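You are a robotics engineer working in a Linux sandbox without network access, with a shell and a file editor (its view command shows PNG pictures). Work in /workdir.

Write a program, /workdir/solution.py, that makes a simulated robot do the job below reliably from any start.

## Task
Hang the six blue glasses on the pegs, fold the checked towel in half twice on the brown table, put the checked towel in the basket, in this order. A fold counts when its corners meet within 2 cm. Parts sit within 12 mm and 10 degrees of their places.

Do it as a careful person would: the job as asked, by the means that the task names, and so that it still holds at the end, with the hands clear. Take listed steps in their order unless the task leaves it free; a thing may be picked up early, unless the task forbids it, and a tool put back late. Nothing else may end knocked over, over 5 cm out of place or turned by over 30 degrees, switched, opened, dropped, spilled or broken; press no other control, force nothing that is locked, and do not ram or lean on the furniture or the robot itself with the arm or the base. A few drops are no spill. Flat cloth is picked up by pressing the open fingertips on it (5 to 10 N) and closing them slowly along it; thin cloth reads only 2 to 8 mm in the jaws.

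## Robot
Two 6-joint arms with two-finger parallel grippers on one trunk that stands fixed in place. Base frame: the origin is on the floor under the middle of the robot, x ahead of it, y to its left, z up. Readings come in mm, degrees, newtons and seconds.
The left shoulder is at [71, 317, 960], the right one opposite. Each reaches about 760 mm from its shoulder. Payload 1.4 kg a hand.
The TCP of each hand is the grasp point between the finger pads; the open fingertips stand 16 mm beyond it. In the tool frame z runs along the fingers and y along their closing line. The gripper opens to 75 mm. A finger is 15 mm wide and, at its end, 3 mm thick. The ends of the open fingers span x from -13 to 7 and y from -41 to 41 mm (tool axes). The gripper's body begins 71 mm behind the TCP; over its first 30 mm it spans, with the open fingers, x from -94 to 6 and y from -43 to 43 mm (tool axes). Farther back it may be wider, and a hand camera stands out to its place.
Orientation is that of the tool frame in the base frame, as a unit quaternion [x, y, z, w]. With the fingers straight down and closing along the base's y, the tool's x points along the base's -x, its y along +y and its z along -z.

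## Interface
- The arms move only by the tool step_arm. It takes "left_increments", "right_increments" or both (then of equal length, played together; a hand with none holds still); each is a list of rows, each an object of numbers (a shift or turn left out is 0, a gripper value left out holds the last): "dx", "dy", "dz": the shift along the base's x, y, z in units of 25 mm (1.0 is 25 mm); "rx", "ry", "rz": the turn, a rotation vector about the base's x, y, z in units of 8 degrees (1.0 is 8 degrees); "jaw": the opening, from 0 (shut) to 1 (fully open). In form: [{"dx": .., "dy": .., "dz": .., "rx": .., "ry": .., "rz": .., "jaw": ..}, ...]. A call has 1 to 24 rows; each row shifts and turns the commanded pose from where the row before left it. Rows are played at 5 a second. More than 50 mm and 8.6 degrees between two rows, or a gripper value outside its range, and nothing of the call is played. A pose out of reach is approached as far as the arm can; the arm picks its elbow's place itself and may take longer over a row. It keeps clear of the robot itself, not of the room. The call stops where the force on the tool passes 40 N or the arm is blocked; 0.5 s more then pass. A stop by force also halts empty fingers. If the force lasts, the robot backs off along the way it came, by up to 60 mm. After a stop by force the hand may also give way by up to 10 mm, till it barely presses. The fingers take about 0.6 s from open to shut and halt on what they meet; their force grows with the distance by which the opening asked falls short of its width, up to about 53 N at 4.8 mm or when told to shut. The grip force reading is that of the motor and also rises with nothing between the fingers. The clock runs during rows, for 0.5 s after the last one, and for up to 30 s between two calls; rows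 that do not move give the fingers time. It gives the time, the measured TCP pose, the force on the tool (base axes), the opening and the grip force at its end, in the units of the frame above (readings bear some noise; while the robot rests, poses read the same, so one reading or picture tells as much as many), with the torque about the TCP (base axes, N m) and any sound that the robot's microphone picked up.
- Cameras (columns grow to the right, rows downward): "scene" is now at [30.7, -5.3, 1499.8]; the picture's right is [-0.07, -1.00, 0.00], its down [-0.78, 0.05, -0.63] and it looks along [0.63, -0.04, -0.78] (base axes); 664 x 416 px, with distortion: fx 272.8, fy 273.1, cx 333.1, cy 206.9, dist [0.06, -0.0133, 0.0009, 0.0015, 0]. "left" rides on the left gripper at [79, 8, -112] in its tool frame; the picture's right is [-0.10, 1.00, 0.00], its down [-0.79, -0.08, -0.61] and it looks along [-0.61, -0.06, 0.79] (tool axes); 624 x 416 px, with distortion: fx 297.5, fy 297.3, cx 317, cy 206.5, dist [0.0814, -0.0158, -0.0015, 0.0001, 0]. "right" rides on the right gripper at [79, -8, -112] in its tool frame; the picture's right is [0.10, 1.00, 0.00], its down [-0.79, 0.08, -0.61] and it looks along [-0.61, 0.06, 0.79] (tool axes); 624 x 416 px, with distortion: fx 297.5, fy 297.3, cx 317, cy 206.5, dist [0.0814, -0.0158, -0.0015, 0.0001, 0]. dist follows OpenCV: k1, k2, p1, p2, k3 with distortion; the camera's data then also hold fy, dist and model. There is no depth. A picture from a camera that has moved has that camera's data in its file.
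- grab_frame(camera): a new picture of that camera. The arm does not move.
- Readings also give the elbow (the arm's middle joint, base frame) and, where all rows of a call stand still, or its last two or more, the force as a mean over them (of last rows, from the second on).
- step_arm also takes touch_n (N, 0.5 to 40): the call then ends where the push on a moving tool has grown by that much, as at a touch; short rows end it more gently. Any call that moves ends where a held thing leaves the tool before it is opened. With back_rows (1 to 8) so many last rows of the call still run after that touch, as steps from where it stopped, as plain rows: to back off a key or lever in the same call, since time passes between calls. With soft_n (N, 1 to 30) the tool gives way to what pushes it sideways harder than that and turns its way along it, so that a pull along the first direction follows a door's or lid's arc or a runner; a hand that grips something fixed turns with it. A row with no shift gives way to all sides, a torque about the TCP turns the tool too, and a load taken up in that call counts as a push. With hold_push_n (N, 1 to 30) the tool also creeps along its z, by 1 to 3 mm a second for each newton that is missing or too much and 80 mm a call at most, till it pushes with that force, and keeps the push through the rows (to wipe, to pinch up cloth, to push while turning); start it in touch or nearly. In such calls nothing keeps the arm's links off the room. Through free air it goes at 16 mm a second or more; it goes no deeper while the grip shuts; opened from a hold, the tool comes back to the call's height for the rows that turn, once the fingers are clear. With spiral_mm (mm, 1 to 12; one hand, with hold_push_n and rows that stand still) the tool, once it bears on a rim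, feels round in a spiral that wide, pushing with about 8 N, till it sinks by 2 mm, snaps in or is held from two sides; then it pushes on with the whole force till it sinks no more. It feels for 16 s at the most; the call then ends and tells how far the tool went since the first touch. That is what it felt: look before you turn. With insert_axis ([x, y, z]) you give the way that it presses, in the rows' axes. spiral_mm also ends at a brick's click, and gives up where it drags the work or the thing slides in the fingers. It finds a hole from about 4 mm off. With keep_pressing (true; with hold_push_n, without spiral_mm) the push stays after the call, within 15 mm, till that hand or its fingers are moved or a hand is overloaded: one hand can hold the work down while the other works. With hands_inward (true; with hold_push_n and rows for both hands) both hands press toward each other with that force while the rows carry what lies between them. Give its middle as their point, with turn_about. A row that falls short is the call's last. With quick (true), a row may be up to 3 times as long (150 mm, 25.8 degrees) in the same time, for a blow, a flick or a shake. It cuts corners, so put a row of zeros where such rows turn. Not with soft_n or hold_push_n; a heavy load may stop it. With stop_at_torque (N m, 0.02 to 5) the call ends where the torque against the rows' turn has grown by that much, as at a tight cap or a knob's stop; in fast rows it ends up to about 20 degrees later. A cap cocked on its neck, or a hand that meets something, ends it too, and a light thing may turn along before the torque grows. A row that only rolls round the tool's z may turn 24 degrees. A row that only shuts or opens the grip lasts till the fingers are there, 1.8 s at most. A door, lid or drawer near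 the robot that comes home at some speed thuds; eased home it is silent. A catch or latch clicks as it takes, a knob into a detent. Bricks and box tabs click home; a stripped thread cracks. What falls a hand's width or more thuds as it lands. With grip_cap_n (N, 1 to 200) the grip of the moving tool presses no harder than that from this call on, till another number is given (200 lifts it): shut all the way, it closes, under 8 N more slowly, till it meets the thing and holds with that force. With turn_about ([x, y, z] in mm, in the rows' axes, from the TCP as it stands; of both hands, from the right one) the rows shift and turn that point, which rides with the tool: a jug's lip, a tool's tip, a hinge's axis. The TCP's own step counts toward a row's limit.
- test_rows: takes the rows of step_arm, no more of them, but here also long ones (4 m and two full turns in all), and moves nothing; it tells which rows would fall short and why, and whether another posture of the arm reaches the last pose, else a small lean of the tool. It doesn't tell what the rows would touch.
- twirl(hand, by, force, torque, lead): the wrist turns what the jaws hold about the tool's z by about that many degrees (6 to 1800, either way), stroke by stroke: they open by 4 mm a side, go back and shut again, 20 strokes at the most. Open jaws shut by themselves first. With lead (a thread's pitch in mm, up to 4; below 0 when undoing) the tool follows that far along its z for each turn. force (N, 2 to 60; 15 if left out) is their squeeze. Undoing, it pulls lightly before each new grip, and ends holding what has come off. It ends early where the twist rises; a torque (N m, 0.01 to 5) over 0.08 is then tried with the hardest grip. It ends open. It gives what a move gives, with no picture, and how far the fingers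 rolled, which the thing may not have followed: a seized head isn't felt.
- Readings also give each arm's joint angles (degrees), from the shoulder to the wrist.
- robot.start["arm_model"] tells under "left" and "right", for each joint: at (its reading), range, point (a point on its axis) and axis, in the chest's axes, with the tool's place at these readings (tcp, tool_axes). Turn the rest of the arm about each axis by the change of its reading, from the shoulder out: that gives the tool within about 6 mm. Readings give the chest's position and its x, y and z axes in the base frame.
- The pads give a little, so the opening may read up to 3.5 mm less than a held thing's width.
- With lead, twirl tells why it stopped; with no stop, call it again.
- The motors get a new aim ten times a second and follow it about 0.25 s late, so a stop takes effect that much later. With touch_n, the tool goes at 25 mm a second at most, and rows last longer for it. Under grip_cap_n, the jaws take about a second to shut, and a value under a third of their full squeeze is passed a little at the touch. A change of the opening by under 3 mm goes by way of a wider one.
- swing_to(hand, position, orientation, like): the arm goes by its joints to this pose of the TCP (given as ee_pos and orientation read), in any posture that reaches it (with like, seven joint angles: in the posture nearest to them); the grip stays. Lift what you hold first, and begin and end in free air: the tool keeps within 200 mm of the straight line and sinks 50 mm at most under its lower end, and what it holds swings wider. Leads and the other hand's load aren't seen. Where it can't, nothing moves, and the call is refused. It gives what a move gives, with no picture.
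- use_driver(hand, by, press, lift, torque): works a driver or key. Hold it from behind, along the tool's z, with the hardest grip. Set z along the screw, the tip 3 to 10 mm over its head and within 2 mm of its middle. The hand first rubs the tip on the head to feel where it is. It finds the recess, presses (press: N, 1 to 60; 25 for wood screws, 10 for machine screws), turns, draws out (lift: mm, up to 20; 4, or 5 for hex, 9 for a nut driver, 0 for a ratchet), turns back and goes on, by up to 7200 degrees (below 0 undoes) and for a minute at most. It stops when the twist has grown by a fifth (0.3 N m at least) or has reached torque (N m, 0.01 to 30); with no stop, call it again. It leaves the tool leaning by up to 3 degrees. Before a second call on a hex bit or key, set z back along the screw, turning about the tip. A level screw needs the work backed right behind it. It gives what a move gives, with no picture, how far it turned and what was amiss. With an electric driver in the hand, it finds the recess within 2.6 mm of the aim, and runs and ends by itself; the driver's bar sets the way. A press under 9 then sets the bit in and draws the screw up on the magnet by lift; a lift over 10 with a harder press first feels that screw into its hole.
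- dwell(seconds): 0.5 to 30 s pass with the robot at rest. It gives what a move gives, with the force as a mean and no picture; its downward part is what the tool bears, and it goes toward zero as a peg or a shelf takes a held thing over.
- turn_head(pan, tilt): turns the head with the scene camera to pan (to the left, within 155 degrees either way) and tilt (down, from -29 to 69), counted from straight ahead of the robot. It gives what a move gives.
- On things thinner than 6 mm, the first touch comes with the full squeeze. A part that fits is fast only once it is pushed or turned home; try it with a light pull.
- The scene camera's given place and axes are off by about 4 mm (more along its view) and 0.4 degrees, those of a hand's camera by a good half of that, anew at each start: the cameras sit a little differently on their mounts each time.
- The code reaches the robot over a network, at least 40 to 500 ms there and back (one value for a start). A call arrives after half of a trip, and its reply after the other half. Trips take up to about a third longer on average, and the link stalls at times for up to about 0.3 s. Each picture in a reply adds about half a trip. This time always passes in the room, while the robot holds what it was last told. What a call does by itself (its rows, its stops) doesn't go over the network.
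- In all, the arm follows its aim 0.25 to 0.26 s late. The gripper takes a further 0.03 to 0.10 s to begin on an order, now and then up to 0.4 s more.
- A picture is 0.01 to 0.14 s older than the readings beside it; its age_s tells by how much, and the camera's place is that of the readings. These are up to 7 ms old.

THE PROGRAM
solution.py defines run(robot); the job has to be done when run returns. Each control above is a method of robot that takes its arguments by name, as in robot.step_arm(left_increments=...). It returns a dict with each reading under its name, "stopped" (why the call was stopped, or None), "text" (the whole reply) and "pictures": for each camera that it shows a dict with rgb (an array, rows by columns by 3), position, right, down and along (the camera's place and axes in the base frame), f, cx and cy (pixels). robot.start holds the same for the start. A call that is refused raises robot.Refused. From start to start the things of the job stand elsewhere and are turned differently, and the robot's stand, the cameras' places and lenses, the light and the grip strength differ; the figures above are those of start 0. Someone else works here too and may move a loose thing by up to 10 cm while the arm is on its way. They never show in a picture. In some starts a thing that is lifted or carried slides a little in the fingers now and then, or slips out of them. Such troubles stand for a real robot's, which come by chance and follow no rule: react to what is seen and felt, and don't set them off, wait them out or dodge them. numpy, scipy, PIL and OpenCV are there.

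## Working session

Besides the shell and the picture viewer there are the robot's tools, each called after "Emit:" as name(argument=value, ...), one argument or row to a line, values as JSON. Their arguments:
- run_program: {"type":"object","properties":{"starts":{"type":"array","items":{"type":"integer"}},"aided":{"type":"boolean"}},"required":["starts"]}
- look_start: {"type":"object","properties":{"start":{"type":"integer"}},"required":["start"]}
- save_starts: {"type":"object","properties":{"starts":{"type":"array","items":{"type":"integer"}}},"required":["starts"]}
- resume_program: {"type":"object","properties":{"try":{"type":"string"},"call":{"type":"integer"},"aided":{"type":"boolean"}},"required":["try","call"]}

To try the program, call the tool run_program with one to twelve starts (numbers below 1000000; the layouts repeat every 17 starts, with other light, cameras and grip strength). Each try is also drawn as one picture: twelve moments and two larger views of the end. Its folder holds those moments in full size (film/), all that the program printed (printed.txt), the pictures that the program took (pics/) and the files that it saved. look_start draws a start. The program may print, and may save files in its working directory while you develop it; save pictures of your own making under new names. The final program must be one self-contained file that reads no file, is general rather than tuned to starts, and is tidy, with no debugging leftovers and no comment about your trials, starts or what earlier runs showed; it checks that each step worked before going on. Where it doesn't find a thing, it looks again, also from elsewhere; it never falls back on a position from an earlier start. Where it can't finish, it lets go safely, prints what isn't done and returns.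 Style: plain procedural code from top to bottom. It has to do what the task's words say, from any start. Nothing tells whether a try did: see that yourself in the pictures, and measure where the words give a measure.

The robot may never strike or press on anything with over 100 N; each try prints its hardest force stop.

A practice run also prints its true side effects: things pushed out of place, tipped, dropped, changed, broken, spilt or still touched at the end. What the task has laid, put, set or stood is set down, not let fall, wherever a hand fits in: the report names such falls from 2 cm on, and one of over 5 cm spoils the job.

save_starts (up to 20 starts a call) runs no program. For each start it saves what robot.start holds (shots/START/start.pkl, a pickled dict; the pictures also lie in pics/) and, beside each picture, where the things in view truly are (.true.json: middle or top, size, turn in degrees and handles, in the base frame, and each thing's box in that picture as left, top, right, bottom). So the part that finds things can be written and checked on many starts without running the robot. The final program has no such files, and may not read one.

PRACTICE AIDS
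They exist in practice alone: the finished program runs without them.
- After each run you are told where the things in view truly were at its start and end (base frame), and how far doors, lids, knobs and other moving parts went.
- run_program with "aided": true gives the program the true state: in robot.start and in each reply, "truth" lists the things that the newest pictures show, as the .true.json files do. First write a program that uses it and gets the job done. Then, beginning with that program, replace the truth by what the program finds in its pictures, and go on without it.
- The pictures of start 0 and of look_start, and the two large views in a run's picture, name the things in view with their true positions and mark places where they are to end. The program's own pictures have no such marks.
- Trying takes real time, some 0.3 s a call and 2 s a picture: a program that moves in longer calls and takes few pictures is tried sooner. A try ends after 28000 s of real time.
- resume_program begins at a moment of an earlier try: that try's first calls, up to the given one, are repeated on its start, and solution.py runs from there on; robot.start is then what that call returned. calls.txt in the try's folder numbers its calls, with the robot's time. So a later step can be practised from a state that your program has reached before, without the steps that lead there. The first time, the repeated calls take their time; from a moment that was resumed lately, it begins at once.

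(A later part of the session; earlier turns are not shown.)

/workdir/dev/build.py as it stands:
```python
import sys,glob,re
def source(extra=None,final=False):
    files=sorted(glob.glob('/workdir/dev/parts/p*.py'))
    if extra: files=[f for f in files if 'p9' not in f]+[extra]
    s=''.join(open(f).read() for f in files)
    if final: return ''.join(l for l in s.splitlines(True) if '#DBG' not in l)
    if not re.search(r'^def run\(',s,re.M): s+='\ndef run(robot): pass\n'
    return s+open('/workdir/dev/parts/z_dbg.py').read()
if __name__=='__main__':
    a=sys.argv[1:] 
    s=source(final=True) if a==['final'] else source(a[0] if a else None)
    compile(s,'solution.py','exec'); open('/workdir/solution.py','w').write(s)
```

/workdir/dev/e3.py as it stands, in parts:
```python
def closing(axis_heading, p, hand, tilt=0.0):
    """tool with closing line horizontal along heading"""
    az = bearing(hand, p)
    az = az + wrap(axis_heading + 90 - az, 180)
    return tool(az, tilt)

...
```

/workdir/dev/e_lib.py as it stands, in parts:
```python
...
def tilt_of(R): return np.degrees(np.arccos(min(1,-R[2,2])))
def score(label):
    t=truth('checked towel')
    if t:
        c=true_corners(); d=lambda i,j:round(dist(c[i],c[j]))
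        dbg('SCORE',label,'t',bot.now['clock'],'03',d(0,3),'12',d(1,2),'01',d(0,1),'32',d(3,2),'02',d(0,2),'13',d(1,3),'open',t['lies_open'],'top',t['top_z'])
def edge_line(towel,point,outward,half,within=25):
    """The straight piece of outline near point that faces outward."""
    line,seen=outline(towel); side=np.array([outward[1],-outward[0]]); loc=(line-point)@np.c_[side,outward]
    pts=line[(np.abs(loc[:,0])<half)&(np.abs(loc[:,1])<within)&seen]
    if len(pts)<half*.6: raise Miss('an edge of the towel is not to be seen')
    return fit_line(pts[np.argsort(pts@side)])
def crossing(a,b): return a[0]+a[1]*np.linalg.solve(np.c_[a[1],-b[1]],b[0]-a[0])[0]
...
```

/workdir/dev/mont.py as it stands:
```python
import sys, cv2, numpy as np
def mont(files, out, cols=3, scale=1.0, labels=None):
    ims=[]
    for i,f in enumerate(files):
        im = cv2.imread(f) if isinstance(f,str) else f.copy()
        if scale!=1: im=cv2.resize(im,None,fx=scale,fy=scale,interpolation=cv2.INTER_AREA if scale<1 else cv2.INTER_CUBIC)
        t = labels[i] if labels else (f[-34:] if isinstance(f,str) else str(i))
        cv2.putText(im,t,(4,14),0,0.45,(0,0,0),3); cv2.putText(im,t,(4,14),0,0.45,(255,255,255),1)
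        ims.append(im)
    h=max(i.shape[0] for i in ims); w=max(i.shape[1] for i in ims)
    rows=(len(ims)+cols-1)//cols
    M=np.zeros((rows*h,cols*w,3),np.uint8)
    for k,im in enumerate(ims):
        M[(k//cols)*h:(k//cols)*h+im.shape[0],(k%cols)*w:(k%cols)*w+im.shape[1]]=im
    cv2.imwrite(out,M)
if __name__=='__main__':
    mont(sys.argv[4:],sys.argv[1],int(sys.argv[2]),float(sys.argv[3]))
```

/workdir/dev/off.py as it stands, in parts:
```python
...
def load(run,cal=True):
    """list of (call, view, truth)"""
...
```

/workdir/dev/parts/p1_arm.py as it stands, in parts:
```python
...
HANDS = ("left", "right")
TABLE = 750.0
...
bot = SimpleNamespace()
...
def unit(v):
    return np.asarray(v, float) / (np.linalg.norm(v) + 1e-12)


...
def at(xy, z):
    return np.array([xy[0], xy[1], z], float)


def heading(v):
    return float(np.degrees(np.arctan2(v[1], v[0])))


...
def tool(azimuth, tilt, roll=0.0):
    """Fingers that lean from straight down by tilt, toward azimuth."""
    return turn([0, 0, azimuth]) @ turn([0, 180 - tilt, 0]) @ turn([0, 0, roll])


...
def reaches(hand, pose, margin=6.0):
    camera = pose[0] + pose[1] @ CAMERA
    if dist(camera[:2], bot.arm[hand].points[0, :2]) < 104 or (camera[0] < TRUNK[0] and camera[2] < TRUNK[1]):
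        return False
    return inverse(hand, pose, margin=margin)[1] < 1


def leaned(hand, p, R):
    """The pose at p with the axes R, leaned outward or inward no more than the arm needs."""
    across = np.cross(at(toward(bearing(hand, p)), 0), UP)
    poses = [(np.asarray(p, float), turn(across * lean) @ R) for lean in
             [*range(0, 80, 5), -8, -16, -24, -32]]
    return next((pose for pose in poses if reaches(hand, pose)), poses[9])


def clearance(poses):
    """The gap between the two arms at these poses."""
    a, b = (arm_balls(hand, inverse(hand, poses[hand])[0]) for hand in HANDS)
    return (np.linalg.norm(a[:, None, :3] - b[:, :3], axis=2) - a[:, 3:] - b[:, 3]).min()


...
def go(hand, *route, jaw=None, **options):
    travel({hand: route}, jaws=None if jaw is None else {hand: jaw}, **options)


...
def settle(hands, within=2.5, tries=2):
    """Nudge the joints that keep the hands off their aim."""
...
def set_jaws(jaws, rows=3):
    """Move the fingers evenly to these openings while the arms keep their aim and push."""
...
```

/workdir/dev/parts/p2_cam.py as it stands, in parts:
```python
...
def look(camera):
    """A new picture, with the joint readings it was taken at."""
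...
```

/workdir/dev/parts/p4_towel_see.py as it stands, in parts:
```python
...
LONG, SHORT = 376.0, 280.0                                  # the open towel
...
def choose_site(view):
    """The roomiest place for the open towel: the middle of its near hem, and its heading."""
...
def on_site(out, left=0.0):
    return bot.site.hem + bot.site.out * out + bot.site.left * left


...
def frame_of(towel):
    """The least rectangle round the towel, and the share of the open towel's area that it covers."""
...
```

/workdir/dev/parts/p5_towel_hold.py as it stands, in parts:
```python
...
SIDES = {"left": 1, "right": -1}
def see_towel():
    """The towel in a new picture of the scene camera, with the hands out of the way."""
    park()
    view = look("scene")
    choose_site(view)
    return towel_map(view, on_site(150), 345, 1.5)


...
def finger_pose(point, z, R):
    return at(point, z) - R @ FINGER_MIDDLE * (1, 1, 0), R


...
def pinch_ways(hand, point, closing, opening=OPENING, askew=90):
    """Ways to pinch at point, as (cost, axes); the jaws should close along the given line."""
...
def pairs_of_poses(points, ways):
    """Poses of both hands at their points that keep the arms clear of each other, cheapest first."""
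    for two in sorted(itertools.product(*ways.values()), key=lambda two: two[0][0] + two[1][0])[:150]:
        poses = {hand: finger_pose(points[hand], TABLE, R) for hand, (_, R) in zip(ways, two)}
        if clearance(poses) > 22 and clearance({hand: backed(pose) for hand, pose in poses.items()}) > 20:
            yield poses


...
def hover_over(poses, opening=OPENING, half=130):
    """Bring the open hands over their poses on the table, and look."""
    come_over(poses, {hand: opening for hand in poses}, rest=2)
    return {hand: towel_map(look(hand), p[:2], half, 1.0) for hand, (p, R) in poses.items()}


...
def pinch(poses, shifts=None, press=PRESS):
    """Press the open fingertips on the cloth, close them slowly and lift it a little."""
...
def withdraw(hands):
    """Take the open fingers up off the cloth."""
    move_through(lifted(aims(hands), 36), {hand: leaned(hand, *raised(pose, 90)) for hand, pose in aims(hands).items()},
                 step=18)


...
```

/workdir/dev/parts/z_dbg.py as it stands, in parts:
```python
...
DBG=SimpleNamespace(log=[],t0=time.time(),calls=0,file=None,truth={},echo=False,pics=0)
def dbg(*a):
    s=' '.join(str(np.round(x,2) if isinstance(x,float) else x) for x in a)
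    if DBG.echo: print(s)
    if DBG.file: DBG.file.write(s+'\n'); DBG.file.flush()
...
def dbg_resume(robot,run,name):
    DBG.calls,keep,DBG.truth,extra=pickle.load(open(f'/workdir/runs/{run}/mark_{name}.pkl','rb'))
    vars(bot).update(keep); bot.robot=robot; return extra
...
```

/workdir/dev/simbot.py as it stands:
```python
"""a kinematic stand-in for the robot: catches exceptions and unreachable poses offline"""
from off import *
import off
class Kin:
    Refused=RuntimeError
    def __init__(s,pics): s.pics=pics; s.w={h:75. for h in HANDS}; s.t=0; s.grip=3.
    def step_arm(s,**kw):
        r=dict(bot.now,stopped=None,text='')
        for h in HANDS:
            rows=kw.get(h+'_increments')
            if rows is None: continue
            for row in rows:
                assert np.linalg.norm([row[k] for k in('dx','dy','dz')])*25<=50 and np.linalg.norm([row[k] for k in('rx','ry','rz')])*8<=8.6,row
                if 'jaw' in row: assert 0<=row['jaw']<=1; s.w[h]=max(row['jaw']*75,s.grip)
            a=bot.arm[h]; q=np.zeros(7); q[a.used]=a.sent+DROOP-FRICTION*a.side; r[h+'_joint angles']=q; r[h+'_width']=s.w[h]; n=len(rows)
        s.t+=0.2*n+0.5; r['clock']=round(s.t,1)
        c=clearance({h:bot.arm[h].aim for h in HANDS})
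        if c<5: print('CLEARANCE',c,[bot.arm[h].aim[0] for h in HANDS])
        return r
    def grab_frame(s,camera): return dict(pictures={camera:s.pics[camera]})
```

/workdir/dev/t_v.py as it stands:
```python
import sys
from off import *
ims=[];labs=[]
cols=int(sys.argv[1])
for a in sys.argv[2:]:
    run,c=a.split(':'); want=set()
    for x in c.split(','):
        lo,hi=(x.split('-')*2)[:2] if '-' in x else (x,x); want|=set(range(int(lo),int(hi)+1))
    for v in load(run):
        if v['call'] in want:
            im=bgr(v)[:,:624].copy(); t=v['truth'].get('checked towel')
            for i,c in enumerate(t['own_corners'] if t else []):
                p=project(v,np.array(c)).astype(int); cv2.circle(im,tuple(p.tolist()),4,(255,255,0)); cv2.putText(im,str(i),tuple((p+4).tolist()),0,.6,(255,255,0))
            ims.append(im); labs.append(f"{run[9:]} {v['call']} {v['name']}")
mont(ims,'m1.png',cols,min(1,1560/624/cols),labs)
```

View /workdir/dev/m1.png

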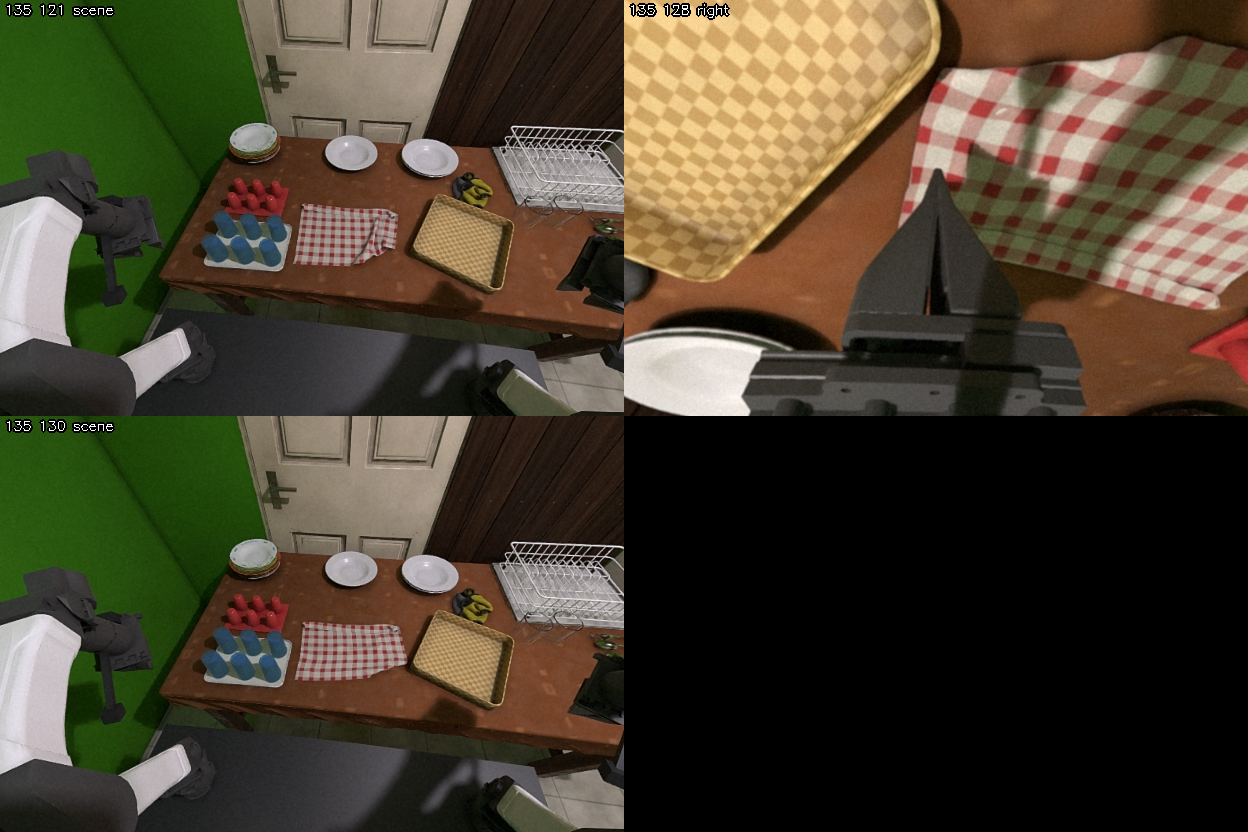

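```bash
cd /workdir/dev; ls; cat off.py t_dry.py; grep -n "unpinch\|un_pinch\|slide_jaws" e*.py | grep -v "e12full\|e_lib\|e10" | head -20; grep -v "^   \[" ../runs/014_start123/log.txt | tail -60
```

```text
an1.py
an2.py
base.py
build.py
cl.py
col.py
col2.py
data1.pkl
e1.py
e10.py
e11.py
e12.py
e12full.py
e2.py
e3.py
e4.py
e4_.py
e5.py
e6.py
e7.py
e8.py
e9.py
e_lib.py
f10.png
f3.png
f4.png
f5.png
fit1.pkl
fit1.py
fit2.py
fit3.py
fit4.py
fit5.py
gr.py
hem.pkl
m1.png
m2.png
mkdata.py
mont.py
off.py
old_p5.txt
ov.py
parts
parts_013
parts_014
pol.py
poses.pkl
reach.py
show.py
show2.py
show3.py
show4.py
show5.py
show6.py
sil.py
simbot.py
sum.sh
t_c.py
t_cal.py
t_cal2.py
t_cal3.py
t_crumple.py
t_dry.py
t_e10.py
t_e7.py
t_e8.py
t_e9.py
t_ear.py
t_f.py
t_flap.py
t_gl.py
t_hang.py
t_hem.py
t_hem2.py
t_inf.py
t_lane.py
t_lane2.py
t_lane3.py
t_lay.py
t_lim.py
t_miss.py
t_pat.py
t_play.py
t_play2.py
t_pol.py
t_r.py
t_r1.py
t_reach.py
t_reg.py
t_sp.py
t_top.py
t_tw.py
t_two.py
t_v.py
t_x.py
t_y.py
"""offline: load the current code and the logs"""
import build,sys,pickle,glob,os
from mont import mont
exec(compile(build.source(),'sol','exec'))
DBG.echo=True
class Fake:
    def __init__(s,start): s.start=start
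    def grab_frame(s,camera): return dict(pictures={camera:s.pic})
def fake_look(now,cam,pic):
    bot.now=now; bot.robot.pic=pic; return look(cam)
def load(run,cal=True):
    """list of (call, view, truth)"""
    L=pickle.load(open(f'/workdir/runs/{run}/log.pkl','rb'))
    st=L[0]['r']
    if 'arm_model' not in st: st=pickle.load(open('/workdir/shots/3/start.pkl','rb'))
    connect(Fake(st)); now=st; out=[]
    for e in L:
        if 'clock' in e['r']: now=e['r']
        if e['name']=='grab_frame':
            if e['cal']:
                for h in HANDS: bot.arm[h].errors,bot.arm[h].side=e['cal'][h][:2]
                bot.head_error=e['head']
            for cam,p in e['r']['pictures'].items():
                v=fake_look(now,cam,dict(p,rgb=cv2.imdecode(p['rgb'],1))); v['call']=e['call']; v['truth']={t['name']:t for t in e['r'].get('truth') or []}; v['all']=e['r'].get('truth') or []; v['now']=now
                out.append(v)
    return out
def bgr(v): return cv2.cvtColor(v['rgb'],cv2.COLOR_RGB2BGR).copy()
import build,sys
_src=build.source; build.source=lambda *a,**k:_src(sys.argv[1])
exec(open('simbot.py').read().replace('from off import *','exec(open("off.py").read())'))
dbg_call=lambda t:None
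def dry(run,call,f):
    global look
    V=[v for v in load(run) if v['call']>=call]; sc=[v for v in V if v['name']=='scene'][0]
    dbg_restore(Kin({}),run,call); bot.spy=False; bot.bunched=[]
    _l=look; look=lambda c:sc; t=time.time()
    try: f()
    except Miss as m: print('MISS',m)
    look=_l; print('cpu %.1f robot %.0f'%(time.time()-t,bot.robot.t))
exec(sys.argv[2])
e7.py:42:    slide_jaws({h:SIDES[h]*along*opening/2 for h in HANDS},opening,press)
e7.py:90:    slide_jaws({h:-along*28},56,0); look(h); withdraw([h]); look(h)
e7.py:105:    if across: slide_jaws({h:-out*opening/2},opening,0); withdraw([h])
e8.py:75:    slide_jaws({h:-out*opening/2 for h in HANDS},opening+4,press)
e8.py:103:    slide_jaws({h:d*1.1},0,press); withdraw([h]); look(h); dbg('after',pairs_true()); score('nudged')
e8.py:125:    slide_jaws({h:-f.along*opening/2},opening+4,0); look(h); withdraw([h]); look(h)
e9.py:86:    slide_jaws({h:-out*opening/2 for h in HANDS},opening+4,press)
e9.py:121:    slide_jaws({h:d*1.1},0,press); withdraw([h]); look(h); dbg('after',pairs_true()); score('nudged')
e9.py:143:    slide_jaws({h:-f.along*opening/2},opening+4,0); look(h); withdraw([h]); look(h)
e9.py:209:    go(h,raised(bot.arm[h].aim,-20),step=8); slide_jaws({h:outward*opening/2*slide},opening,3); withdraw([h])
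stretch 317.26 0.1
stretch 345.26 27.76
basket [ 427.2 -400.6   -1.3] 0.73
site 257.0 [326.6 -45. ] -2 10.06
SCORE seen t 226.4 03 157 12 187 01 369 32 363 02 421 13 387 open 0.79 top 775.0
frame 382.35 241.29 area 0.8 filled 0.91 -4.32
corner left [397.9 156.4] ear 15.51 skew 0.31 stray 2.75 0.63
corner right [ 355.4 -212. ] ear 13.45 skew -0.89 stray 2.75 0.94
lift: span 302.6 swing 5.16 twists [-76.  74.] kept 1 lean 0
chosen 0
middle [430.8 117.2] [0. 0.] cost 0.0
TRY left askew 15.0 tilt 0.0
middle [ 394.  -182.2] [0. 0.] cost 0.0
TRY right askew -15.0 tilt 0.0
PINCH {'left': 2.3, 'right': 2.0}
stretch 302.6 2.33
stretch 330.6 15.85
basket [ 427.7 -401.    -1.4] 0.73
site 257.0 [326.6 -45. ] -2 10.82
SCORE seen t 268.6 03 186 12 196 01 364 32 371 02 421 13 407 open 0.82 top 774.0
frame 377.96 245.16 area 0.84 filled 0.95 -3.81
corner left [374.3 148.7] ear 7.77 skew 0.25 stray 1.43 1.05
corner right [ 343.3 -222.4] ear 6.79 skew -1.76 stray 1.43 0.57
MARK open call 118
VARIANT fold1 40 bias 8
tilts [0, 0] [-95, 85]
close left [ 5.8 -4.1] truth [14.9  0.3]
close right [5.8 1.4] truth [15.9 -4. ]
PINCH {'left': 2.3, 'right': 2.7}
basket [ 427.4 -402.1   -2.6] 0.73
site 257.0 [326.6 -45. ] -2 12.24
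SCORE fold1 t 314.1 03 9 12 16 01 374 32 374 02 379 13 369 open 0.5 top 765.0
strip 383.06 154.83 0.89
offsets {'left': array([-1.,  5.]), 'right': array([15.,  5.])}
VARIANT nudge 2 {'left': array([-1.1,  4.9]), 'right': array([16.4,  2.7])}
tilts [0, 0] [-2, -2]
moved {'left': array([0.5, 1.8, 0.4]), 'right': array([15.3,  2.1,  1.5])}
offsets {'left': array([-1.,  5.]), 'right': array([13.,  4.])}
VARIANT nudge 2 {'left': array([-1.1,  4.4]), 'right': array([14.2,  2.5])}
tilts [0, 0] [-2, -2]
moved {'left': array([ 0.1,  1.4, -0.1]), 'right': array([12.5,  2.3,  1.2])}
offsets {'left': array([-1.,  5.]), 'right': array([12.,  4.])}
basket [ 426.7 -401.3   -2.2] 0.73
site 257.0 [326.6 -45. ] -2 12.08
SCORE nudged t 355.9 03 9 12 14 01 375 32 374 02 379 13 370 open 0.5 top 765.0
MARK folded call 161
VARIANT fold2 hang left 46 press 2
scoop tilt 0.0 az -1.56
end [ 6.5 -1.7] width 139.13 turn -7.49 stray 0.49 [np.float64(0.2), np.float64(0.3)]
PINCH {'left': 3.9}
grip [-38.9  -3.7]
MISS an edge of the towel is not to be seen
SHORT right [ 250. -430. 1090.] 6.1 [-38.1 -82.6 155.5  13.1  84.4  -3.7]
SHORT right [ 250. -430. 1090.] 17.87 [-40.4 -82.6 158.7   6.2  81.6  -3.1]
SHORT right [ 250. -430. 1090.] 27.54 [-57.8 -82.6 167.2 -11.5  60.9   3.7]
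SHORT right [ 250. -430. 1090.] 34.02 [-55.8 -82.6 169.6 -17.4  63.5   4.2]
SHORT right [ 250.  -430.  1083.6] 29.1 [-61.7 -82.6 169.6 -15.3  56.2   5.7]
SHORT right [ 250.  -430.  1077.1] 22.18 [-42.2 -82.6 160.6   5.3  79.3  -2.9]
SHORT right [ 250.  -430.  1070.7] 12.65 [-38.8 -82.6 157.9  12.5  83.4  -3.8]
END real 1204.36
```

```bash
cd /workdir; for r in runs/014_start* runs/013_start* runs/012_start*; do s=${r##*start}; echo "$((s%17)) $r $(grep -m1 '^basket' $r/log.txt) $(grep -m1 '^site' $r/log.txt)"; done | sort -n | awk '!s[$1]++'; grep -n "look scene" runs/014_start123/log.txt
```

```text
0 runs/012_start85  
1 runs/012_start86  
2 runs/012_start87  
4 runs/012_start89 basket [ 428.1 -400.8   -1.8] 0.71 site 257.0 [326.6 -45. ] -2 11.63
6 runs/012_start91  
7 runs/012_start92  
8 runs/012_start93  
9 runs/012_start94  
11 runs/012_start96  
12 runs/014_start131 basket [ 411.3 -358.3   -6. ] 0.74 site 218.0 [320.  10.] 0 17.16
13 runs/012_start98  
14 runs/012_start99  
16 runs/012_start101  
2:   [3] look scene [[460, -11, 751], [474, -127, 763], [480, -36, 813], [459, 106, 751]] 0.21 824.0
31:   [29] look scene [[460, -11, 751], [474, -127, 763], [480, -36, 813], [459, 106, 751]] 0.21 824.0
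39:   [33] look scene [[460, -11, 751], [474, -127, 763], [480, -36, 813], [459, 106, 751]] 0.21 824.0
76:   [53] look scene [[415, 25, 766], [581, -238, 767], [628, -122, 756], [613, 102, 751]] 0.64 790.0
110:   [72] look scene [[576, 121, 754], [571, -221, 773], [496, -261, 753], [435, 104, 757]] 0.64 799.0
135:   [85] look scene [[566, 123, 754], [571, -221, 772], [493, -259, 753], [447, 107, 758]] 0.61 799.0
165:   [102] look scene [[421, 157, 754], [382, -210, 758], [567, -238, 755], [575, 125, 759]] 0.79 775.0
196:   [118] look scene [[581, 136, 757], [561, -227, 756], [365, -225, 751], [395, 145, 758]] 0.82 774.0
227:   [137] look scene [[399, 140, 751], [401, -234, 759], [386, -239, 762], [400, 135, 758]] 0.5 765.0
264:   [161] look scene [[399, 140, 751], [399, -235, 757], [387, -239, 763], [400, 135, 758]] 0.5 765.0
285:   [173] look scene [[449, 171, 1081], [461, 118, 760], [447, 95, 757], [426, 174, 1095]] 0.08 1144.0
288:   [176] look scene [[435, -54, 861], [455, 122, 751], [456, 90, 759], [412, -50, 884]] 0.28 917.0
```

```bash
cd /workdir/dev; sed -n 60,90p e8.py; cat simbot.py; python3 - <<'E'
import json,glob
seen={}
for f in sorted(glob.glob('/workdir/shots/*/pics/*scene*.true.json')+glob.glob('/workdir/shots/*/*scene*.true.json')):
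    s=int(f.split('/')[3]); T=json.load(open(f))
    T=T if isinstance(T,list) else T.get('things',T)
    if s%17 in seen: continue
    seen[s%17]=[(t['name'],t.get('middle') or t.get('top'),t.get('turn')) for t in T if t['name'] in('basket',) or 'basket' in t['name'] or 'tray' in t['name']]
for k in sorted(seen): print(k,seen[k])
E
```

```text
    go2((40,140),(10,L+40),(-RUN_UP,L+15),step=25)
    go2((.49*L,.66*L),(.58*L,.47*L),step=20,rest=2)
    seen={c:towel_map(look(c),on_site(30),260,1.5) for c in ('scene',)+HANDS}; size=LONG+SHORT-length; below={}
    t=true_corners(); t=t[np.argsort(t[:,2])[:2],:2]; t=dict(zip(HANDS,t[np.argsort(-t[:,1])]))
    for h in HANDS:
        inward=bot.site.out-SIDES[h]*bot.site.left
        c=[corner_near(seen[k],on_site(0,SIDES[h]*size/2),inward,70) for k in (h,HANDS[h=='left'],'scene')]
        dbg('below',h,'truth',t[h]-7*inward,'site',on_site(0,SIDES[h]*size/2),[None if x is None else x-t[h]+7*inward for x in c])
        below[h]=t[h]-7*inward
    dbg('trailing hem',dist(*below.values()),size)
    along,out=hem_axes(below); centre=(below['left']+below['right'])/2
    def above(ahead,height):
        return {h:leaned(h,*finger_pose(centre+SIDES[h]*along*(span+3)/2+out*(inset+opening+ahead),TABLE+height,turn([0,0,heading(out)-bot.site.yaw])@axes[h])) for h in HANDS}
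    move_through(above(.2*L,.3*L),above(.06*L,.14*L),above(0,16),step=14,rest=2); settle(HANDS,within=3.5,tries=1)
    move_through(above(0,2 if press else 7),step=6,rest=1); look('left'); look('right')
    slide_jaws({h:-out*opening/2 for h in HANDS},opening+4,press)
    look('left'); look('right'); withdraw(HANDS); look('left'); look('right')
def fold_middles(corners,length):
    opening=pick(40,55); dbg('VARIANT fold1 middles',opening)
    along,out=hem_axes(corners); depth=16
    spots={h:corners[h]+out*length/2-SIDES[h]*along*depth for h in HANDS}
    poses=both_poses(spots,out,opening); seen=hover_over(poses,opening,220)
    for h in HANDS:
        a=corner_near(seen[h],corners[h],out-SIDES[h]*along); b=corner_near(seen[h],corners[h]+out*length,-out-SIDES[h]*along)
        dbg('close',h,a,b,corners[h],None if a is None or b is None else dist(a,b))
        if a is not None: spots[h]+=a-corners[h]
    pinch({h:finger_pose(spots[h],TABLE,poses[h][1]) for h in HANDS})
    span=dist(*spots.values())-4; L=(length-opening)/2
    axes={h:turn([0,0,bot.site.yaw-heading(out)])@R for h,(_,R) in poses.items()}
    go2=lambda *P,**k:move_through(*[abreast(*p,span,axes) for p in P],**k)
    move_through(lifted(aims(HANDS),50),abreast(length/2+20,L+35,span,axes),abreast(L+85,L+15,span,axes),step=20,rest=1); look('scene')
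"""a kinematic stand-in for the robot: catches exceptions and unreachable poses offline"""
from off import *
import off
class Kin:
    Refused=RuntimeError
    def __init__(s,pics): s.pics=pics; s.w={h:75. for h in HANDS}; s.t=0; s.grip=3.
    def step_arm(s,**kw):
        r=dict(bot.now,stopped=None,text='')
        for h in HANDS:
            rows=kw.get(h+'_increments')
            if rows is None: continue
            for row in rows:
                assert np.linalg.norm([row[k] for k in('dx','dy','dz')])*25<=50 and np.linalg.norm([row[k] for k in('rx','ry','rz')])*8<=8.6,row
                if 'jaw' in row: assert 0<=row['jaw']<=1; s.w[h]=max(row['jaw']*75,s.grip)
            a=bot.arm[h]; q=np.zeros(7); q[a.used]=a.sent+DROOP-FRICTION*a.side; r[h+'_joint angles']=q; r[h+'_width']=s.w[h]; n=len(rows)
        s.t+=0.2*n+0.5; r['clock']=round(s.t,1)
        c=clearance({h:bot.arm[h].aim for h in HANDS})
        if c<5: print('CLEARANCE',c,[bot.arm[h].aim[0] for h in HANDS])
        return r
    def grab_frame(s,camera): return dict(pictures={camera:s.pics[camera]})
3 [('towel basket', [538.0, -289.0, 754.0], None), ('draining tray', None, None), ('basket', None, None)]
4 [('towel basket', [440.0, -409.0, 754.0], None), ('draining tray', None, None), ('basket', None, None)]
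5 [('towel basket', [541.0, -297.0, 754.0], None), ('draining tray', None, None)]
10 [('towel basket', [529.0, -326.0, 754.0], None), ('draining tray', None, None)]
```

```bash
cd /workdir; for r in runs/014_start* runs/013_start* runs/012_start*; do s=${r##*start}; b=$(grep -m1 '^basket' $r/log.txt); [ -n "$b" ] && echo "$((s%17)) $r $b $(grep -m1 '^site' $r/log.txt) $(grep -m1 '^tray' $r/log.txt)"; done | sort -n -s -k1,1 | awk '!s[$1]++'
```

```text
0 runs/014_start119 basket [ 515.6 -311.3   18. ] 0.73 site 317.0 [353.  90.] 0 24.86 tray [448.4 448.9  -8.9]
1 runs/014_start120 basket [ 462.  -258.3  -11.6] 0.75 site 221.0 [320. 110.] 0 2.84 tray [359.3 433.3   1.2]
2 runs/014_start121 basket [ 447.  -396.2    2.9] 0.73 site 215.0 [320. -15.] 0 34.1 tray [353.1 341.7  -2.8]
4 runs/014_start123 basket [ 426.4 -399.8   -0.9] 0.73 site 257.0 [320. -50.] 0 8.1 tray [390.  289.3  -6.1]
6 runs/014_start125 basket [ 565.2 -399.1   74.4] 0.81 site 320.0 [356.   0.] 0 32.85 tray [456.3 351.2  -0.2]
7 runs/014_start126 basket [ 527.3 -396.2   -5.8] 0.75 site 317.0 [353.   0.] 0 37.27 tray [450.5 357.    1.1]
8 runs/013_start110 basket [ 386.6 -240.    -0.4] 0.72 site 212.0 [320. 135.] 0 34.34 tray [351.  496.5  -4.8]
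9 runs/013_start111 basket [ 385.4 -272.5   -8.1] 0.74 site 188.0 [396.1  90. ] -4 19.65 tray [301.2 384.7  -2.6]
11 runs/014_start130 basket [ 429.6 -214.1   74.3] 0.83 site 218.0 [326.6 160. ] -2 8.42 tray [360.5 488.4  -3.1]
12 runs/014_start131 basket [ 411.3 -358.3   -6. ] 0.74 site 218.0 [320.  10.] 0 17.16 tray [359.4 347.3   0.4]
13 runs/014_start132 basket [ 512.  -419.7   14.2] 0.73 site 320.0 [356. -30.] 0 16.99 tray [452.7 305.9   0.6]
14 runs/014_start133 basket [ 418.9 -383.3   -9.5] 0.74 site 209.0 [320.   5.] 0 26.91 tray [345.7 353.7  -1.3]
16 runs/014_start135 basket [ 505.3 -384.6   64.6] 0.81 site 275.0 [326.6   0. ] 2 5.68 tray [408.4 327.    2.2]
```

```bash
cd /workdir/dev; cat > t_x1.py <<'E'
from off import *
exec(open('e_lib.py').read())
DBG.echo=False
def desc(P): return {h[0]:(round(heading(R[:,1])-90),round(tilt_of(R))) for h,(p,R) in P.items()}
for run in ('014_start123','014_start121','014_start125','014_start119','014_start130','014_start120'):
    V=load(run); dbg_resume(None,run,'glasses'); sc=[v for v in V if v['name']=='scene'][1]; choose_site(sc)
    print(run,bot.site.hem,bot.edge)
    for far in HANDS:
        near=HANDS[far=='left']; spots={far:on_site(SHORT-20),near:on_site(20)}
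        for askew in (0,15):
            W={h:pinch_ways(h,spots[h],bot.site.left,30,askew) for h in HANDS}
            P=next(pairs_of_poses(spots,W),None)
            if P: break
        if not P: print('  far',far,'none',[len(w) for w in W.values()]); continue
        res=[]
        for l,z in ((0,210),(100,190),(-100,190),(150,190),(-150,190),(100,14),(-100,14),(50,14),(-50,14)):
            S={h:leaned(h,at(p[:2]+bot.site.left*l,TABLE+z),R) for h,(p,R) in P.items()}
            res.append((l,z,round(clearance(S)),all(reaches(h,S[h]) for h in HANDS)))
        print('  far',far,'askew',askew,desc(P),round(clearance(P)),res)
    for yc in (bot.site.hem[1]*0.5,):
      for x in (8,SHORT-30):
        spots={h:np.array([bot.site.hem[0]+x+14,yc+SIDES[h]*72]) for h in HANDS}
        W={h:pinch_ways(h,spots[h],bot.site.out,44,0) for h in HANDS}
        P=next(pairs_of_poses(spots,W),None); print('  fold2',x,yc,P and desc(P),P and round(clearance(P)))
E
python3 t_x1.py
```

```text
014_start123 [308. -50.] 257.0
  far left none [3, 6]
  far right none [6, 6]
  fold2 8 -25.0 {'l': (-90, 22), 'r': (90, 22)} 52
  fold2 250.0 -25.0 None None
014_start121 [308. -10.] 215.0
  far left askew 15 {'l': (-15, 30), 'r': (15, 22)} 22 [(0, 210, -6, True), (100, 190, -33, True), (-100, 190, 16, True), (150, 190, -30, True), (-150, 190, 27, True), (100, 14, 22, True), (-100, 14, 20, True), (50, 14, 21, True), (-50, 14, 20, True)]
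  far right askew 15 {'l': (-15, 22), 'r': (15, 30)} 23 [(0, 210, -11, True), (100, 190, 13, True), (-100, 190, -38, True), (150, 190, 21, True), (-150, 190, -20, True), (100, 14, 21, True), (-100, 14, 21, True), (50, 14, 20, True), (-50, 14, 22, True)]
  fold2 8 -5.0 {'l': (-90, 22), 'r': (90, 22)} 51
  fold2 250.0 -5.0 None None
014_start125 [356.   0.] 320.0
  far left none [3, 6]
  far right none [6, 3]
  fold2 8 0.0 {'l': (-90, 22), 'r': (90, 22)} 56
  fold2 250.0 0.0 None None
014_start119 [353.  95.] 317.0
  far left none [6, 6]
  far right none [6, 1]
  fold2 8 47.5 {'l': (-90, 22), 'r': (90, 22)} 56
  fold2 250.0 47.5 None None
014_start130 [314.6 160. ] 218.0
  far left none [9, 3]
  far right none [6, 0]
  fold2 8 80.0 {'l': (-92, 22), 'r': (88, 22)} 55
  fold2 250.0 80.0 None None
014_start120 [308. 100.] 221.0
  far left askew 15 {'l': (-15, 22), 'r': (15, 22)} 25 [(0, 210, -36, True), (100, 190, -29, True), (-100, 190, -3, True), (150, 190, -20, True), (-150, 190, 13, True), (100, 14, 26, True), (-100, 14, 23, True), (50, 14, 18, True), (-50, 14, 17, True)]
  far right none [6, 2]
  fold2 8 50.0 {'l': (-90, 22), 'r': (90, 22)} 52
  fold2 250.0 50.0 None None
```

```bash
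cd /workdir/dev; cat > e13.py <<'E'
def strip_corners(towel):
    """For each end of the strip (1 left, -1 right), its loose near corner and its spine corner."""
    f=frame_of(towel); out={}
    for end in (1,-1):
        tip=edge_line(towel,f.middle+end*f.along*f.long/2,end*f.along,45,40)
        out[end]=[crossing(tip,edge_line(towel,f.middle+end*f.along*(f.long/2-75)+k*f.across*f.short/2,k*f.across,50,40)) for k in (-1,1)]
    return out
def plan_over(C,opening,ends=(-1,1),nears=HANDS):
    plans=[]
    for end,near in itertools.product(ends,nears):
        far=HANDS[near=='left']; (a,b),(c,d)=C[end],C[-end]; outward=unit(a+b-c-d); across=unit(b-a+d-c)
        spots={near:a-outward*(opening/2-9)+across*26,far:b-outward*16-across*6}
        goals={near:c+outward*(opening-9)+across*26,far:d+outward*20-across*20}
        W={near:pinch_ways(near,spots[near],outward,opening,30),far:pinch_ways(far,spots[far],across,28,45)}
        for P in pairs_of_poses(spots,{h:W[h] for h in HANDS}):
            S=[{h:leaned(h,*finger_pose(spots[h]+(goals[h]-spots[h])*s,TABLE+z,P[h][1])) for h in HANDS} for s,z in ((.25,90),(.5,130),(.75,90),(1,12),(1.12,12),(1.12,100))]
            cl=[round(clearance(s)) for s in S]; ok=[all(reaches(h,s[h]) for h in HANDS) for s in S]
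            if min(cl)>12 and all(ok):
                cost=sum(c_ for h in HANDS for c_,R in W[h] if R is P[h][1])
                dbg('plan',end,near,{h[0]:(round(heading(R[:,1])-90),round(tilt_of(R)),round(tilt_of(S[3][h][1]))) for h,(p,R) in P.items()},cl,cost)
                plans.append((cost,end,near,P)); break
        else: dbg('plan',end,near,'none',[len(w) for w in W.values()])
    return min(plans,key=lambda p:p[0])[1:] if plans else None
E
cat > t_x2.py <<'E'
from off import *
exec(open('e_lib.py').read()); exec(open('e13.py').read())
for run in ('014_start123','014_start125','014_start119','014_start130'):
    DBG.echo=False
    V=load(run); dbg_resume(None,run,'glasses'); sc=[v for v in V if v['name']=='scene'][1]; choose_site(sc); DBG.echo=True
    for x in ((387,300) if run[-3:]=='123' else (max(290,bot.edge+15),)):
        print(run,bot.site.hem,bot.edge,x); y=bot.site.hem[1]
        t=time.time(); plan_over({e:[np.array([x+k,y+e*188]) for k in (0,143)] for e in (1,-1)},44); print(time.time()-t)
E
python3 t_x2.py
```

```text
014_start123 [308. -50.] 257.0 387
plan -1 left none [1, 18]
plan -1 right none [2, 0]
plan 1 left {'l': (0, 38, 44), 'r': (75, 38, 38)} [28, 19, 18, 33, 39, 46] 1.62
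plan 1 right none [8, 18]
4.014280319213867
014_start123 [308. -50.] 257.0 300
plan -1 left none [0, 18]
plan -1 right none [0, 4]
plan 1 left none [10, 10]
plan 1 right none [12, 25]
1.964869737625122
014_start125 [356.   0.] 320.0 335.0
plan -1 left none [3, 24]
plan -1 right {'l': (-90, 45, 45), 'r': (30, 22, 22)} [25, 23, 21, 19, 27, 36] 1.7
plan 1 left {'l': (-30, 22, 22), 'r': (90, 45, 45)} [25, 23, 21, 19, 27, 36] 1.7
plan 1 right none [3, 26]
1.9112329483032227
014_start119 [353.  95.] 317.0 332.0
plan -1 left none [11, 23]
plan -1 right none [10, 10]
plan 1 left none [10, 0]
plan 1 right none [0, 26]
1.9822876453399658
014_start130 [314.6 160. ] 218.0 290
plan -1 left none [6, 24]
plan -1 right {'l': (-75, 38, 38), 'r': (30, 30, 94)} [23, 17, 27, 100, 99, 83] 1.7
plan 1 left none [7, 0]
plan 1 right none [0, 26]
2.2504043579101562
```

```bash
cd /workdir/dev; cat >> e13.py <<'E'
def over_one(towel,h,end,opening=44,at_=0.42,sweep=55):
    C=strip_corners(towel); (a,b),(c,d)=C[end],C[-end]; outward=unit(a+b-c-d); hold=opening-9
    E=a+(b-a)*at_; G=c+(d-c)*at_; dbg('corners',a,b,c,d)
    R=pinch_ways(h,E-outward*(opening/2-9),outward,opening,15)[0][1]; closing=unit(R[:2,1]); closing*=np.sign(closing@outward)
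    seen=hover_over({h:finger_pose(E-outward*(opening/2-9),TABLE,R)},opening,200)[h]
    p,_=edge_line(seen,E,outward,45); dbg('edge',(p-E)@outward); E=E+outward*((p-E)@outward)
    pinch({h:finger_pose(E-outward*(opening/2-9),TABLE,R)},{h:-closing*opening/2})
    S=E-outward*hold; G=G+outward*(hold-3)
    def above(s,z,more=0): return leaned(h,*finger_pose(S+(G-S)*s-outward*more,TABLE+z,R))
    go(h,above(.22,72),above(.5,125),step=16,rest=2); look('scene'); look(h)
    go(h,above(.8,80),above(1,28),step=14,rest=2); settle([h],within=3,tries=1)
    go(h,above(1,12),step=6,rest=1); look(h); look('scene')
    set_jaws({h:26},rows=4); look(h)
    go(h,above(1,9,sweep*.5),step=6,rest=1); look(h)
    go(h,above(1,9,sweep),step=6,rest=1); look(h)
    withdraw([h]); look(h)
def run(robot):
    dbg_resume(robot,'014_start123','folded'); bot.spy=True
    over_one(see_towel(),'right',-1); f=frame_of(see_towel()); score('fold2')
    go('right',leaned('right',at(f.middle,TABLE+110),tool(30,0)),step=44,rest=2,jaw=75); look('right')
E
cat e_lib.py e13.py > efull.py; python3 build.py efull.py; python3 t_dry.py efull.py "dry('014_start123',161,lambda:(setattr(bot,'stands',bot.stands),over_one(see_towel(),'right',-1)))" 2>&1 | tail
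```

```text
  File "/workdir/dev/t_dry.py", line 13, in <module>
    exec(sys.argv[2])
    ~~~~^^^^^^^^^^^^^
  File "<string>", line 1, in <module>
  File "/workdir/dev/t_dry.py", line 10, in dry
    try: f()
         ~^^
  File "<string>", line 1, in <lambda>
  File "sol", line 1758, in over_one
IndexError: list index out of range
```

Emit:
resume_program(
  try="014_start123",
  call=161,
  aided=true,
)

```text
start 123: the program ran to its end; ended at 357 s after 1 calls; force stops 0; side effects: none; picture: runs/018_start123/film.png
truly, at the start (base frame, mm): blue glass middle [458.0, 374.0, 801.0], turned -97.0 degrees; blue glass middle [447.0, 286.0, 801.0], turned -97.0 degrees; blue glass middle [437.0, 199.0, 801.0], turned -97.0 degrees; blue glass middle [368.0, 384.0, 801.0], turned -97.0 degrees; blue glass middle [358.0, 297.0, 801.0], turned -97.0 degrees; blue glass middle [347.0, 210.0, 801.0], turned -97.0 degrees; checked towel middle [471.0, -32.0, 774.0], its own corners [[460.0, -11.0, 751.0], [474.0, -127.0, 763.0], [480.0, -36.0, 813.0], [459.0, 106.0, 751.0]], 21% lying open; towel basket top [440.0, -409.0, 754.0], turned -89.0 degrees; draining tray middle [403.0, 292.0, 755.0], turned -97.0 degrees
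truly, at the end (base frame, mm): blue glass middle [458.0, 374.0, 801.0], turned -97.0 degrees; blue glass middle [447.0, 286.0, 801.0], turned -97.0 degrees; blue glass middle [437.0, 199.0, 801.0], turned -97.0 degrees; blue glass middle [368.0, 384.0, 801.0], turned -97.0 degrees; blue glass middle [358.0, 297.0, 801.0], turned -97.0 degrees; blue glass middle [347.0, 210.0, 801.0], turned -97.0 degrees; checked towel middle [451.0, -52.0, 753.0], its own corners [[399.0, 140.0, 751.0], [399.0, -235.0, 757.0], [387.0, -239.0, 763.0], [400.0, 135.0, 758.0]], 50% lying open; brown table top [646.0, -293.0, 750.0], turned -90.0 degrees; towel basket top [441.0, -409.0, 754.0], turned -89.0 degrees; basket middle [441.0, -409.0, 775.0], turned -89.0 degrees; draining tray middle [403.0, 292.0, 755.0], turned -97.0 degrees; glass stand middle [600.0, 310.0, 787.0], turned -90.0 degrees
CRASH IndexError('list index out of range')
```

```bash
cd /workdir/dev; sed -i "s/over_one(see_towel(),'right',-1)/over_one(see_towel(),'left',1)/" e13.py; cat e_lib.py e13.py > efull.py; python3 build.py efull.py; python3 - <<'E'
import re
s=open('t_dry.py').read()
s=s.replace("_l=look; look=lambda c:sc","_l=look; look=lambda c:dict(sc,name='scene')")
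open('t_dry.py','w').write(s)
E
python3 t_dry.py efull.py "dry('014_start123',161,lambda:(over_one(see_towel(),'left',1)))" 2>&1 | tail
```

```text
  File "/workdir/dev/t_dry.py", line 13, in <module>
    exec(sys.argv[2])
    ~~~~^^^^^^^^^^^^^
  File "<string>", line 1, in <module>
  File "/workdir/dev/t_dry.py", line 10, in dry
    try: f()
         ~^^
  File "<string>", line 1, in <lambda>
  File "sol", line 1760, in over_one
ValueError: too many values to unpack (expected 2)
```

```bash
cd /workdir/dev; sed -i "s/p,_=edge_line(seen,E,outward,45)/p=edge_line(seen,E,outward,45)[0]/" e13.py; cat e_lib.py e13.py > efull.py; python3 build.py efull.py; python3 t_dry.py efull.py "dry('014_start123',161,lambda:(over_one(see_towel(),'left',1)))" 2>&1 | tail
```

```text
basket [ 426.7 -401.3   -2.2] 0.73
site 257.0 [314.6 -45. ] -2 11.6
corners [384.5 140.2] [525.1 129.6] [ 373.  -242.7] [ 513.6 -232.6]
edge 0.36
PINCH {'left': 3.0}
cpu 0.6 robot 28
```

Emit:
resume_program(
  try="014_start123",
  call=161,
  aided=true,
)

```text
start 123: the program ran to its end; ended at 411 s after 30 calls; force stops 0; side effects: none; picture: runs/019_start123/film.png
truly, at the start (base frame, mm): blue glass middle [458.0, 374.0, 801.0], turned -97.0 degrees; blue glass middle [447.0, 286.0, 801.0], turned -97.0 degrees; blue glass middle [437.0, 199.0, 801.0], turned -97.0 degrees; blue glass middle [368.0, 384.0, 801.0], turned -97.0 degrees; blue glass middle [358.0, 297.0, 801.0], turned -97.0 degrees; blue glass middle [347.0, 210.0, 801.0], turned -97.0 degrees; checked towel middle [471.0, -32.0, 774.0], its own corners [[460.0, -11.0, 751.0], [474.0, -127.0, 763.0], [480.0, -36.0, 813.0], [459.0, 106.0, 751.0]], 21% lying open; towel basket top [440.0,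 -409.0, 754.0], turned -89.0 degrees; draining tray middle [403.0, 292.0, 755.0], turned -97.0 degrees
truly, at the end (base frame, mm): blue glass middle [458.0, 374.0, 801.0], turned -97.0 degrees; blue glass middle [447.0, 286.0, 801.0], turned -97.0 degrees; blue glass middle [437.0, 199.0, 801.0], turned -97.0 degrees; blue glass middle [368.0, 384.0, 801.0], turned -97.0 degrees; blue glass middle [358.0, 297.0, 801.0], turned -97.0 degrees; blue glass middle [347.0, 210.0, 801.0], turned -97.0 degrees; checked towel middle [450.0, -156.0, 755.0], its own corners [[390.0, -255.0, 768.0], [393.0, -237.0, 751.0], [387.0, -241.0, 752.0], [388.0, -253.0, 754.0]], 27% lying open; brown table top [646.0, -293.0, 750.0], turned -90.0 degrees; towel basket top [441.0, -409.0, 754.0], turned -89.0 degrees; basket middle [441.0, -409.0, 775.0], turned -89.0 degrees; draining tray middle [403.0, 292.0, 755.0], turned -97.0 degrees; glass stand middle [600.0, 310.0, 787.0], turned -90.0 degrees
```

```bash
cd /workdir/dev; cut -c1-210 ../runs/019_start123/log.txt; python3 t_v.py 4 019_start123:163-200
```

```text
   [162] look scene [[399, 140, 751], [399, -235, 757], [387, -239, 763], [400, 135, 758]] 0.5 765.0
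basket [ 426.4 -401.1   -2.2] 0.73
site 257.0 [314.6 -45. ] -2 11.47
corners [384.5 140.1] [525.3 129.6] [ 372.8 -242.5] [ 514.1 -232.6]
   [163] t=362.0 real=5   l:[434.1 122.4 838.9] off[-3.1 -0.4 -1.1] rot[-0.4 -0.1 -0.6] held[ 0.1  1.9 -0.8  0.1 -0.4 -0.4] F[1.4, -0.9, 2.2] w44.5/0.1
   [164] look left [[399, 140, 751], [399, -235, 757], [387, -239, 763], [400, 135, 758]] 0.5 765.0
edge -1.03
   [165] t=365.1 real=9   l:[437.6 121.  766.5] off[ 0.4 -0.9  0.5] rot[-0.4 -0.2 -0.6] held[ 0.2  1.2  0.7 -0.5 -0.4  0.1] F[0.9, 0.1, 1.5] w44.5/0.2
   [166] t=366.7 real=10   l:[437.4 120.3 752.9] off[ 0.2 -1.6  2.9] rot[-0.4 -0.1 -0.7] held[ 0.1  1.4  1.1 -1.1 -0.4  0.1] F[0.7, 0.5, 2.2] w44.5/0.1
   [167] t=368.2 real=14   l:[438.1 120.8 750.9] off[ 0.9 -1.1  0.9] rot[-0.4 -0.2 -0.6] held[ 0.2  3.1  1.9 -2.6  0.3  0.1] F[0.2, 1.1, 9.0] w44.5/0.1
   [168] look left [[399, 140, 751], [399, -235, 757], [387, -239, 763], [400, 135, 758]] 0.5 765.0
   [169] t=371.7 real=23   l:[438.2 104.5 751.1] off[1.7 4.7 1.1] rot[0.1 0.1 0.2] held[ 0.8  3.1  0.  -1.2 -0.1  1.2] F[-3.8, 3.7, 7.8] w8.2/36.4
   [170] t=374.1 real=29   l:[433.9 100.7 767.5] off[-2.6  0.9 -6.5] rot[0.1 1.  0.1] held[ 0.3 -2.  -0.8  0.9 -0.4  0.8] F[-0.6, 0.8, -1.1] w7.8/35.4
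   [171] look left [[406, 135, 768], [399, -235, 757], [387, -239, 763], [399, 124, 779]] 0.48 784.0
PINCH {'left': 7.8}
   [172] t=378.8 real=41   l:[429.1 -53.9 865.1] off[-2.8 -0.7 -9.9] rot[ 0.1  0.8 -0.3] held[ 0.1 -1.4 -1.1  0.2 -0.   0.9] F[4.1, -2.9, -1.0] w7.8/34.3
   [173] look scene [[401, -24, 844], [399, -235, 757], [387, -239, 763], [396, -28, 854]] 0.32 899.0
   [174] look left [[401, -25, 844], [399, -235, 757], [387, -239, 763], [396, -28, 854]] 0.32 899.0
   [175] t=384.3 real=57   l:[ 424.6 -206.3  776.3] off[-2.6 -0.1 -1.7] rot[ 0.1  0.6 -0.1] held[ 0.1  0.8  1.2 -1.4 -0.5  0.6] F[-0.5, -0.4, 0.8] w7.4/33.3
   [176] t=385.9 real=61   l:[ 424.3 -206.1  772.5] off[-2.8  0.1 -5.5] rot[-0.1  0.5  0. ] held[ 0.1 -1.   0.4 -0.7 -0.5  0.5] F[2.4, -2.8, -0.1] w7.4/33.5
   [177] t=387.7 real=66   l:[ 424.6 -207.4  767. ] off[-2.5 -1.2  5. ] rot[-0.7  0.2 -0.1] held[ 0.1  2.1 -0.3 -0.3 -0.3  0.5] F[0.5, -0.7, 1.6] w7.4/33.3
   [178] look left [[392, -180, 762], [399, -235, 757], [387, -238, 766], [393, -193, 772]] 0.25 803.0
   [179] look scene [[392, -180, 762], [399, -235, 757], [387, -238, 766], [393, -193, 772]] 0.25 803.0
   [180] t=390.9 real=77   l:[ 424.4 -207.2  763.6] off[-2.8 -1.   1.6] rot[-0.7  0.2 -0. ] held[ 0.1  1.9 -0.7  0.3 -0.3  0.4] F[0.3, 0.3, 1.6] w25.7/0.0
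   [181] look left [[395, -185, 777], [399, -235, 756], [388, -238, 765], [394, -200, 783]] 0.25 786.0
   [182] t=393.8 real=85   l:[ 426.5 -233.2  764. ] off[0.2 0.5 5. ] rot[-0.3  0.   0.1] held[ 0.3  1.8 -1.7 -0.9 -0.7  0.7] F[-4.1, 5.5, 1.8] w25.7/0.0
   [183] look left [[395, -241, 785], [397, -236, 751], [388, -240, 762], [390, -248, 770]] 0.26 785.0
   [184] t=396.7 real=95   l:[ 425.2 -261.2  765.9] off[-0.3 -0.1  6.9] rot[-0.4  0.3  0.3] held[ 0.3  2.  -1.5 -1.2 -0.5  0.3] F[-4.5, 5.5, 0.6] w25.7/0.2
   [185] look left [[390, -257, 763], [393, -237, 751], [387, -241, 752], [387, -252, 751]] 0.27 768.0
   [186] t=399.8 real=103   l:[ 425.7 -262.4  839.5] off[ 0.3 -1.2 -9.5] rot[-0.3  0.5  0.1] held[ 0.3 -1.9 -1.4  2.3 -0.4  0.4] F[-0.1, 0.5, -1.4] w25.7/0.0
   [187] look left [[390, -255, 768], [393, -237, 751], [387, -241, 752], [388, -253, 754]] 0.27 768.0
   [188] t=405.8 real=109   l:[247.1 430.5 997.9] off[-2.9  0.5 -2.1] rot[-0.7  0.7 -0.3] held[ 0.6  0.5 -0.9  0.3 -0.2  0.1] F[-1.4, -1.8, -2.3] w25.7/0.1
   [189] look scene [[390, -255, 768], [393, -237, 751], [387, -241, 752], [388, -253, 754]] 0.27 768.0
basket [ 427.2 -400.6   -1.3] 0.73
site 257.0 [314.6 -45. ] -2 9.64
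SCORE fold2 t 405.8 03 14 12 7 01 25 32 12 02 21 13 17 open 0.27 top 768.0
   [190] t=410.1 real=115   r:[ 438.8 -163.   857.8] off[-1.7 -1.  -2.2] rot[0.4 0.  0.6] held[ 0.4  1.6 -2.5  2.  -0.4 -0.1] F[-4.2, -1.4, -1.1] w74.9/0.1
   [191] look right [[390, -255, 768], [393, -237, 751], [387, -241, 752], [388, -253, 754]] 0.27 768.0
END real 116.38
```

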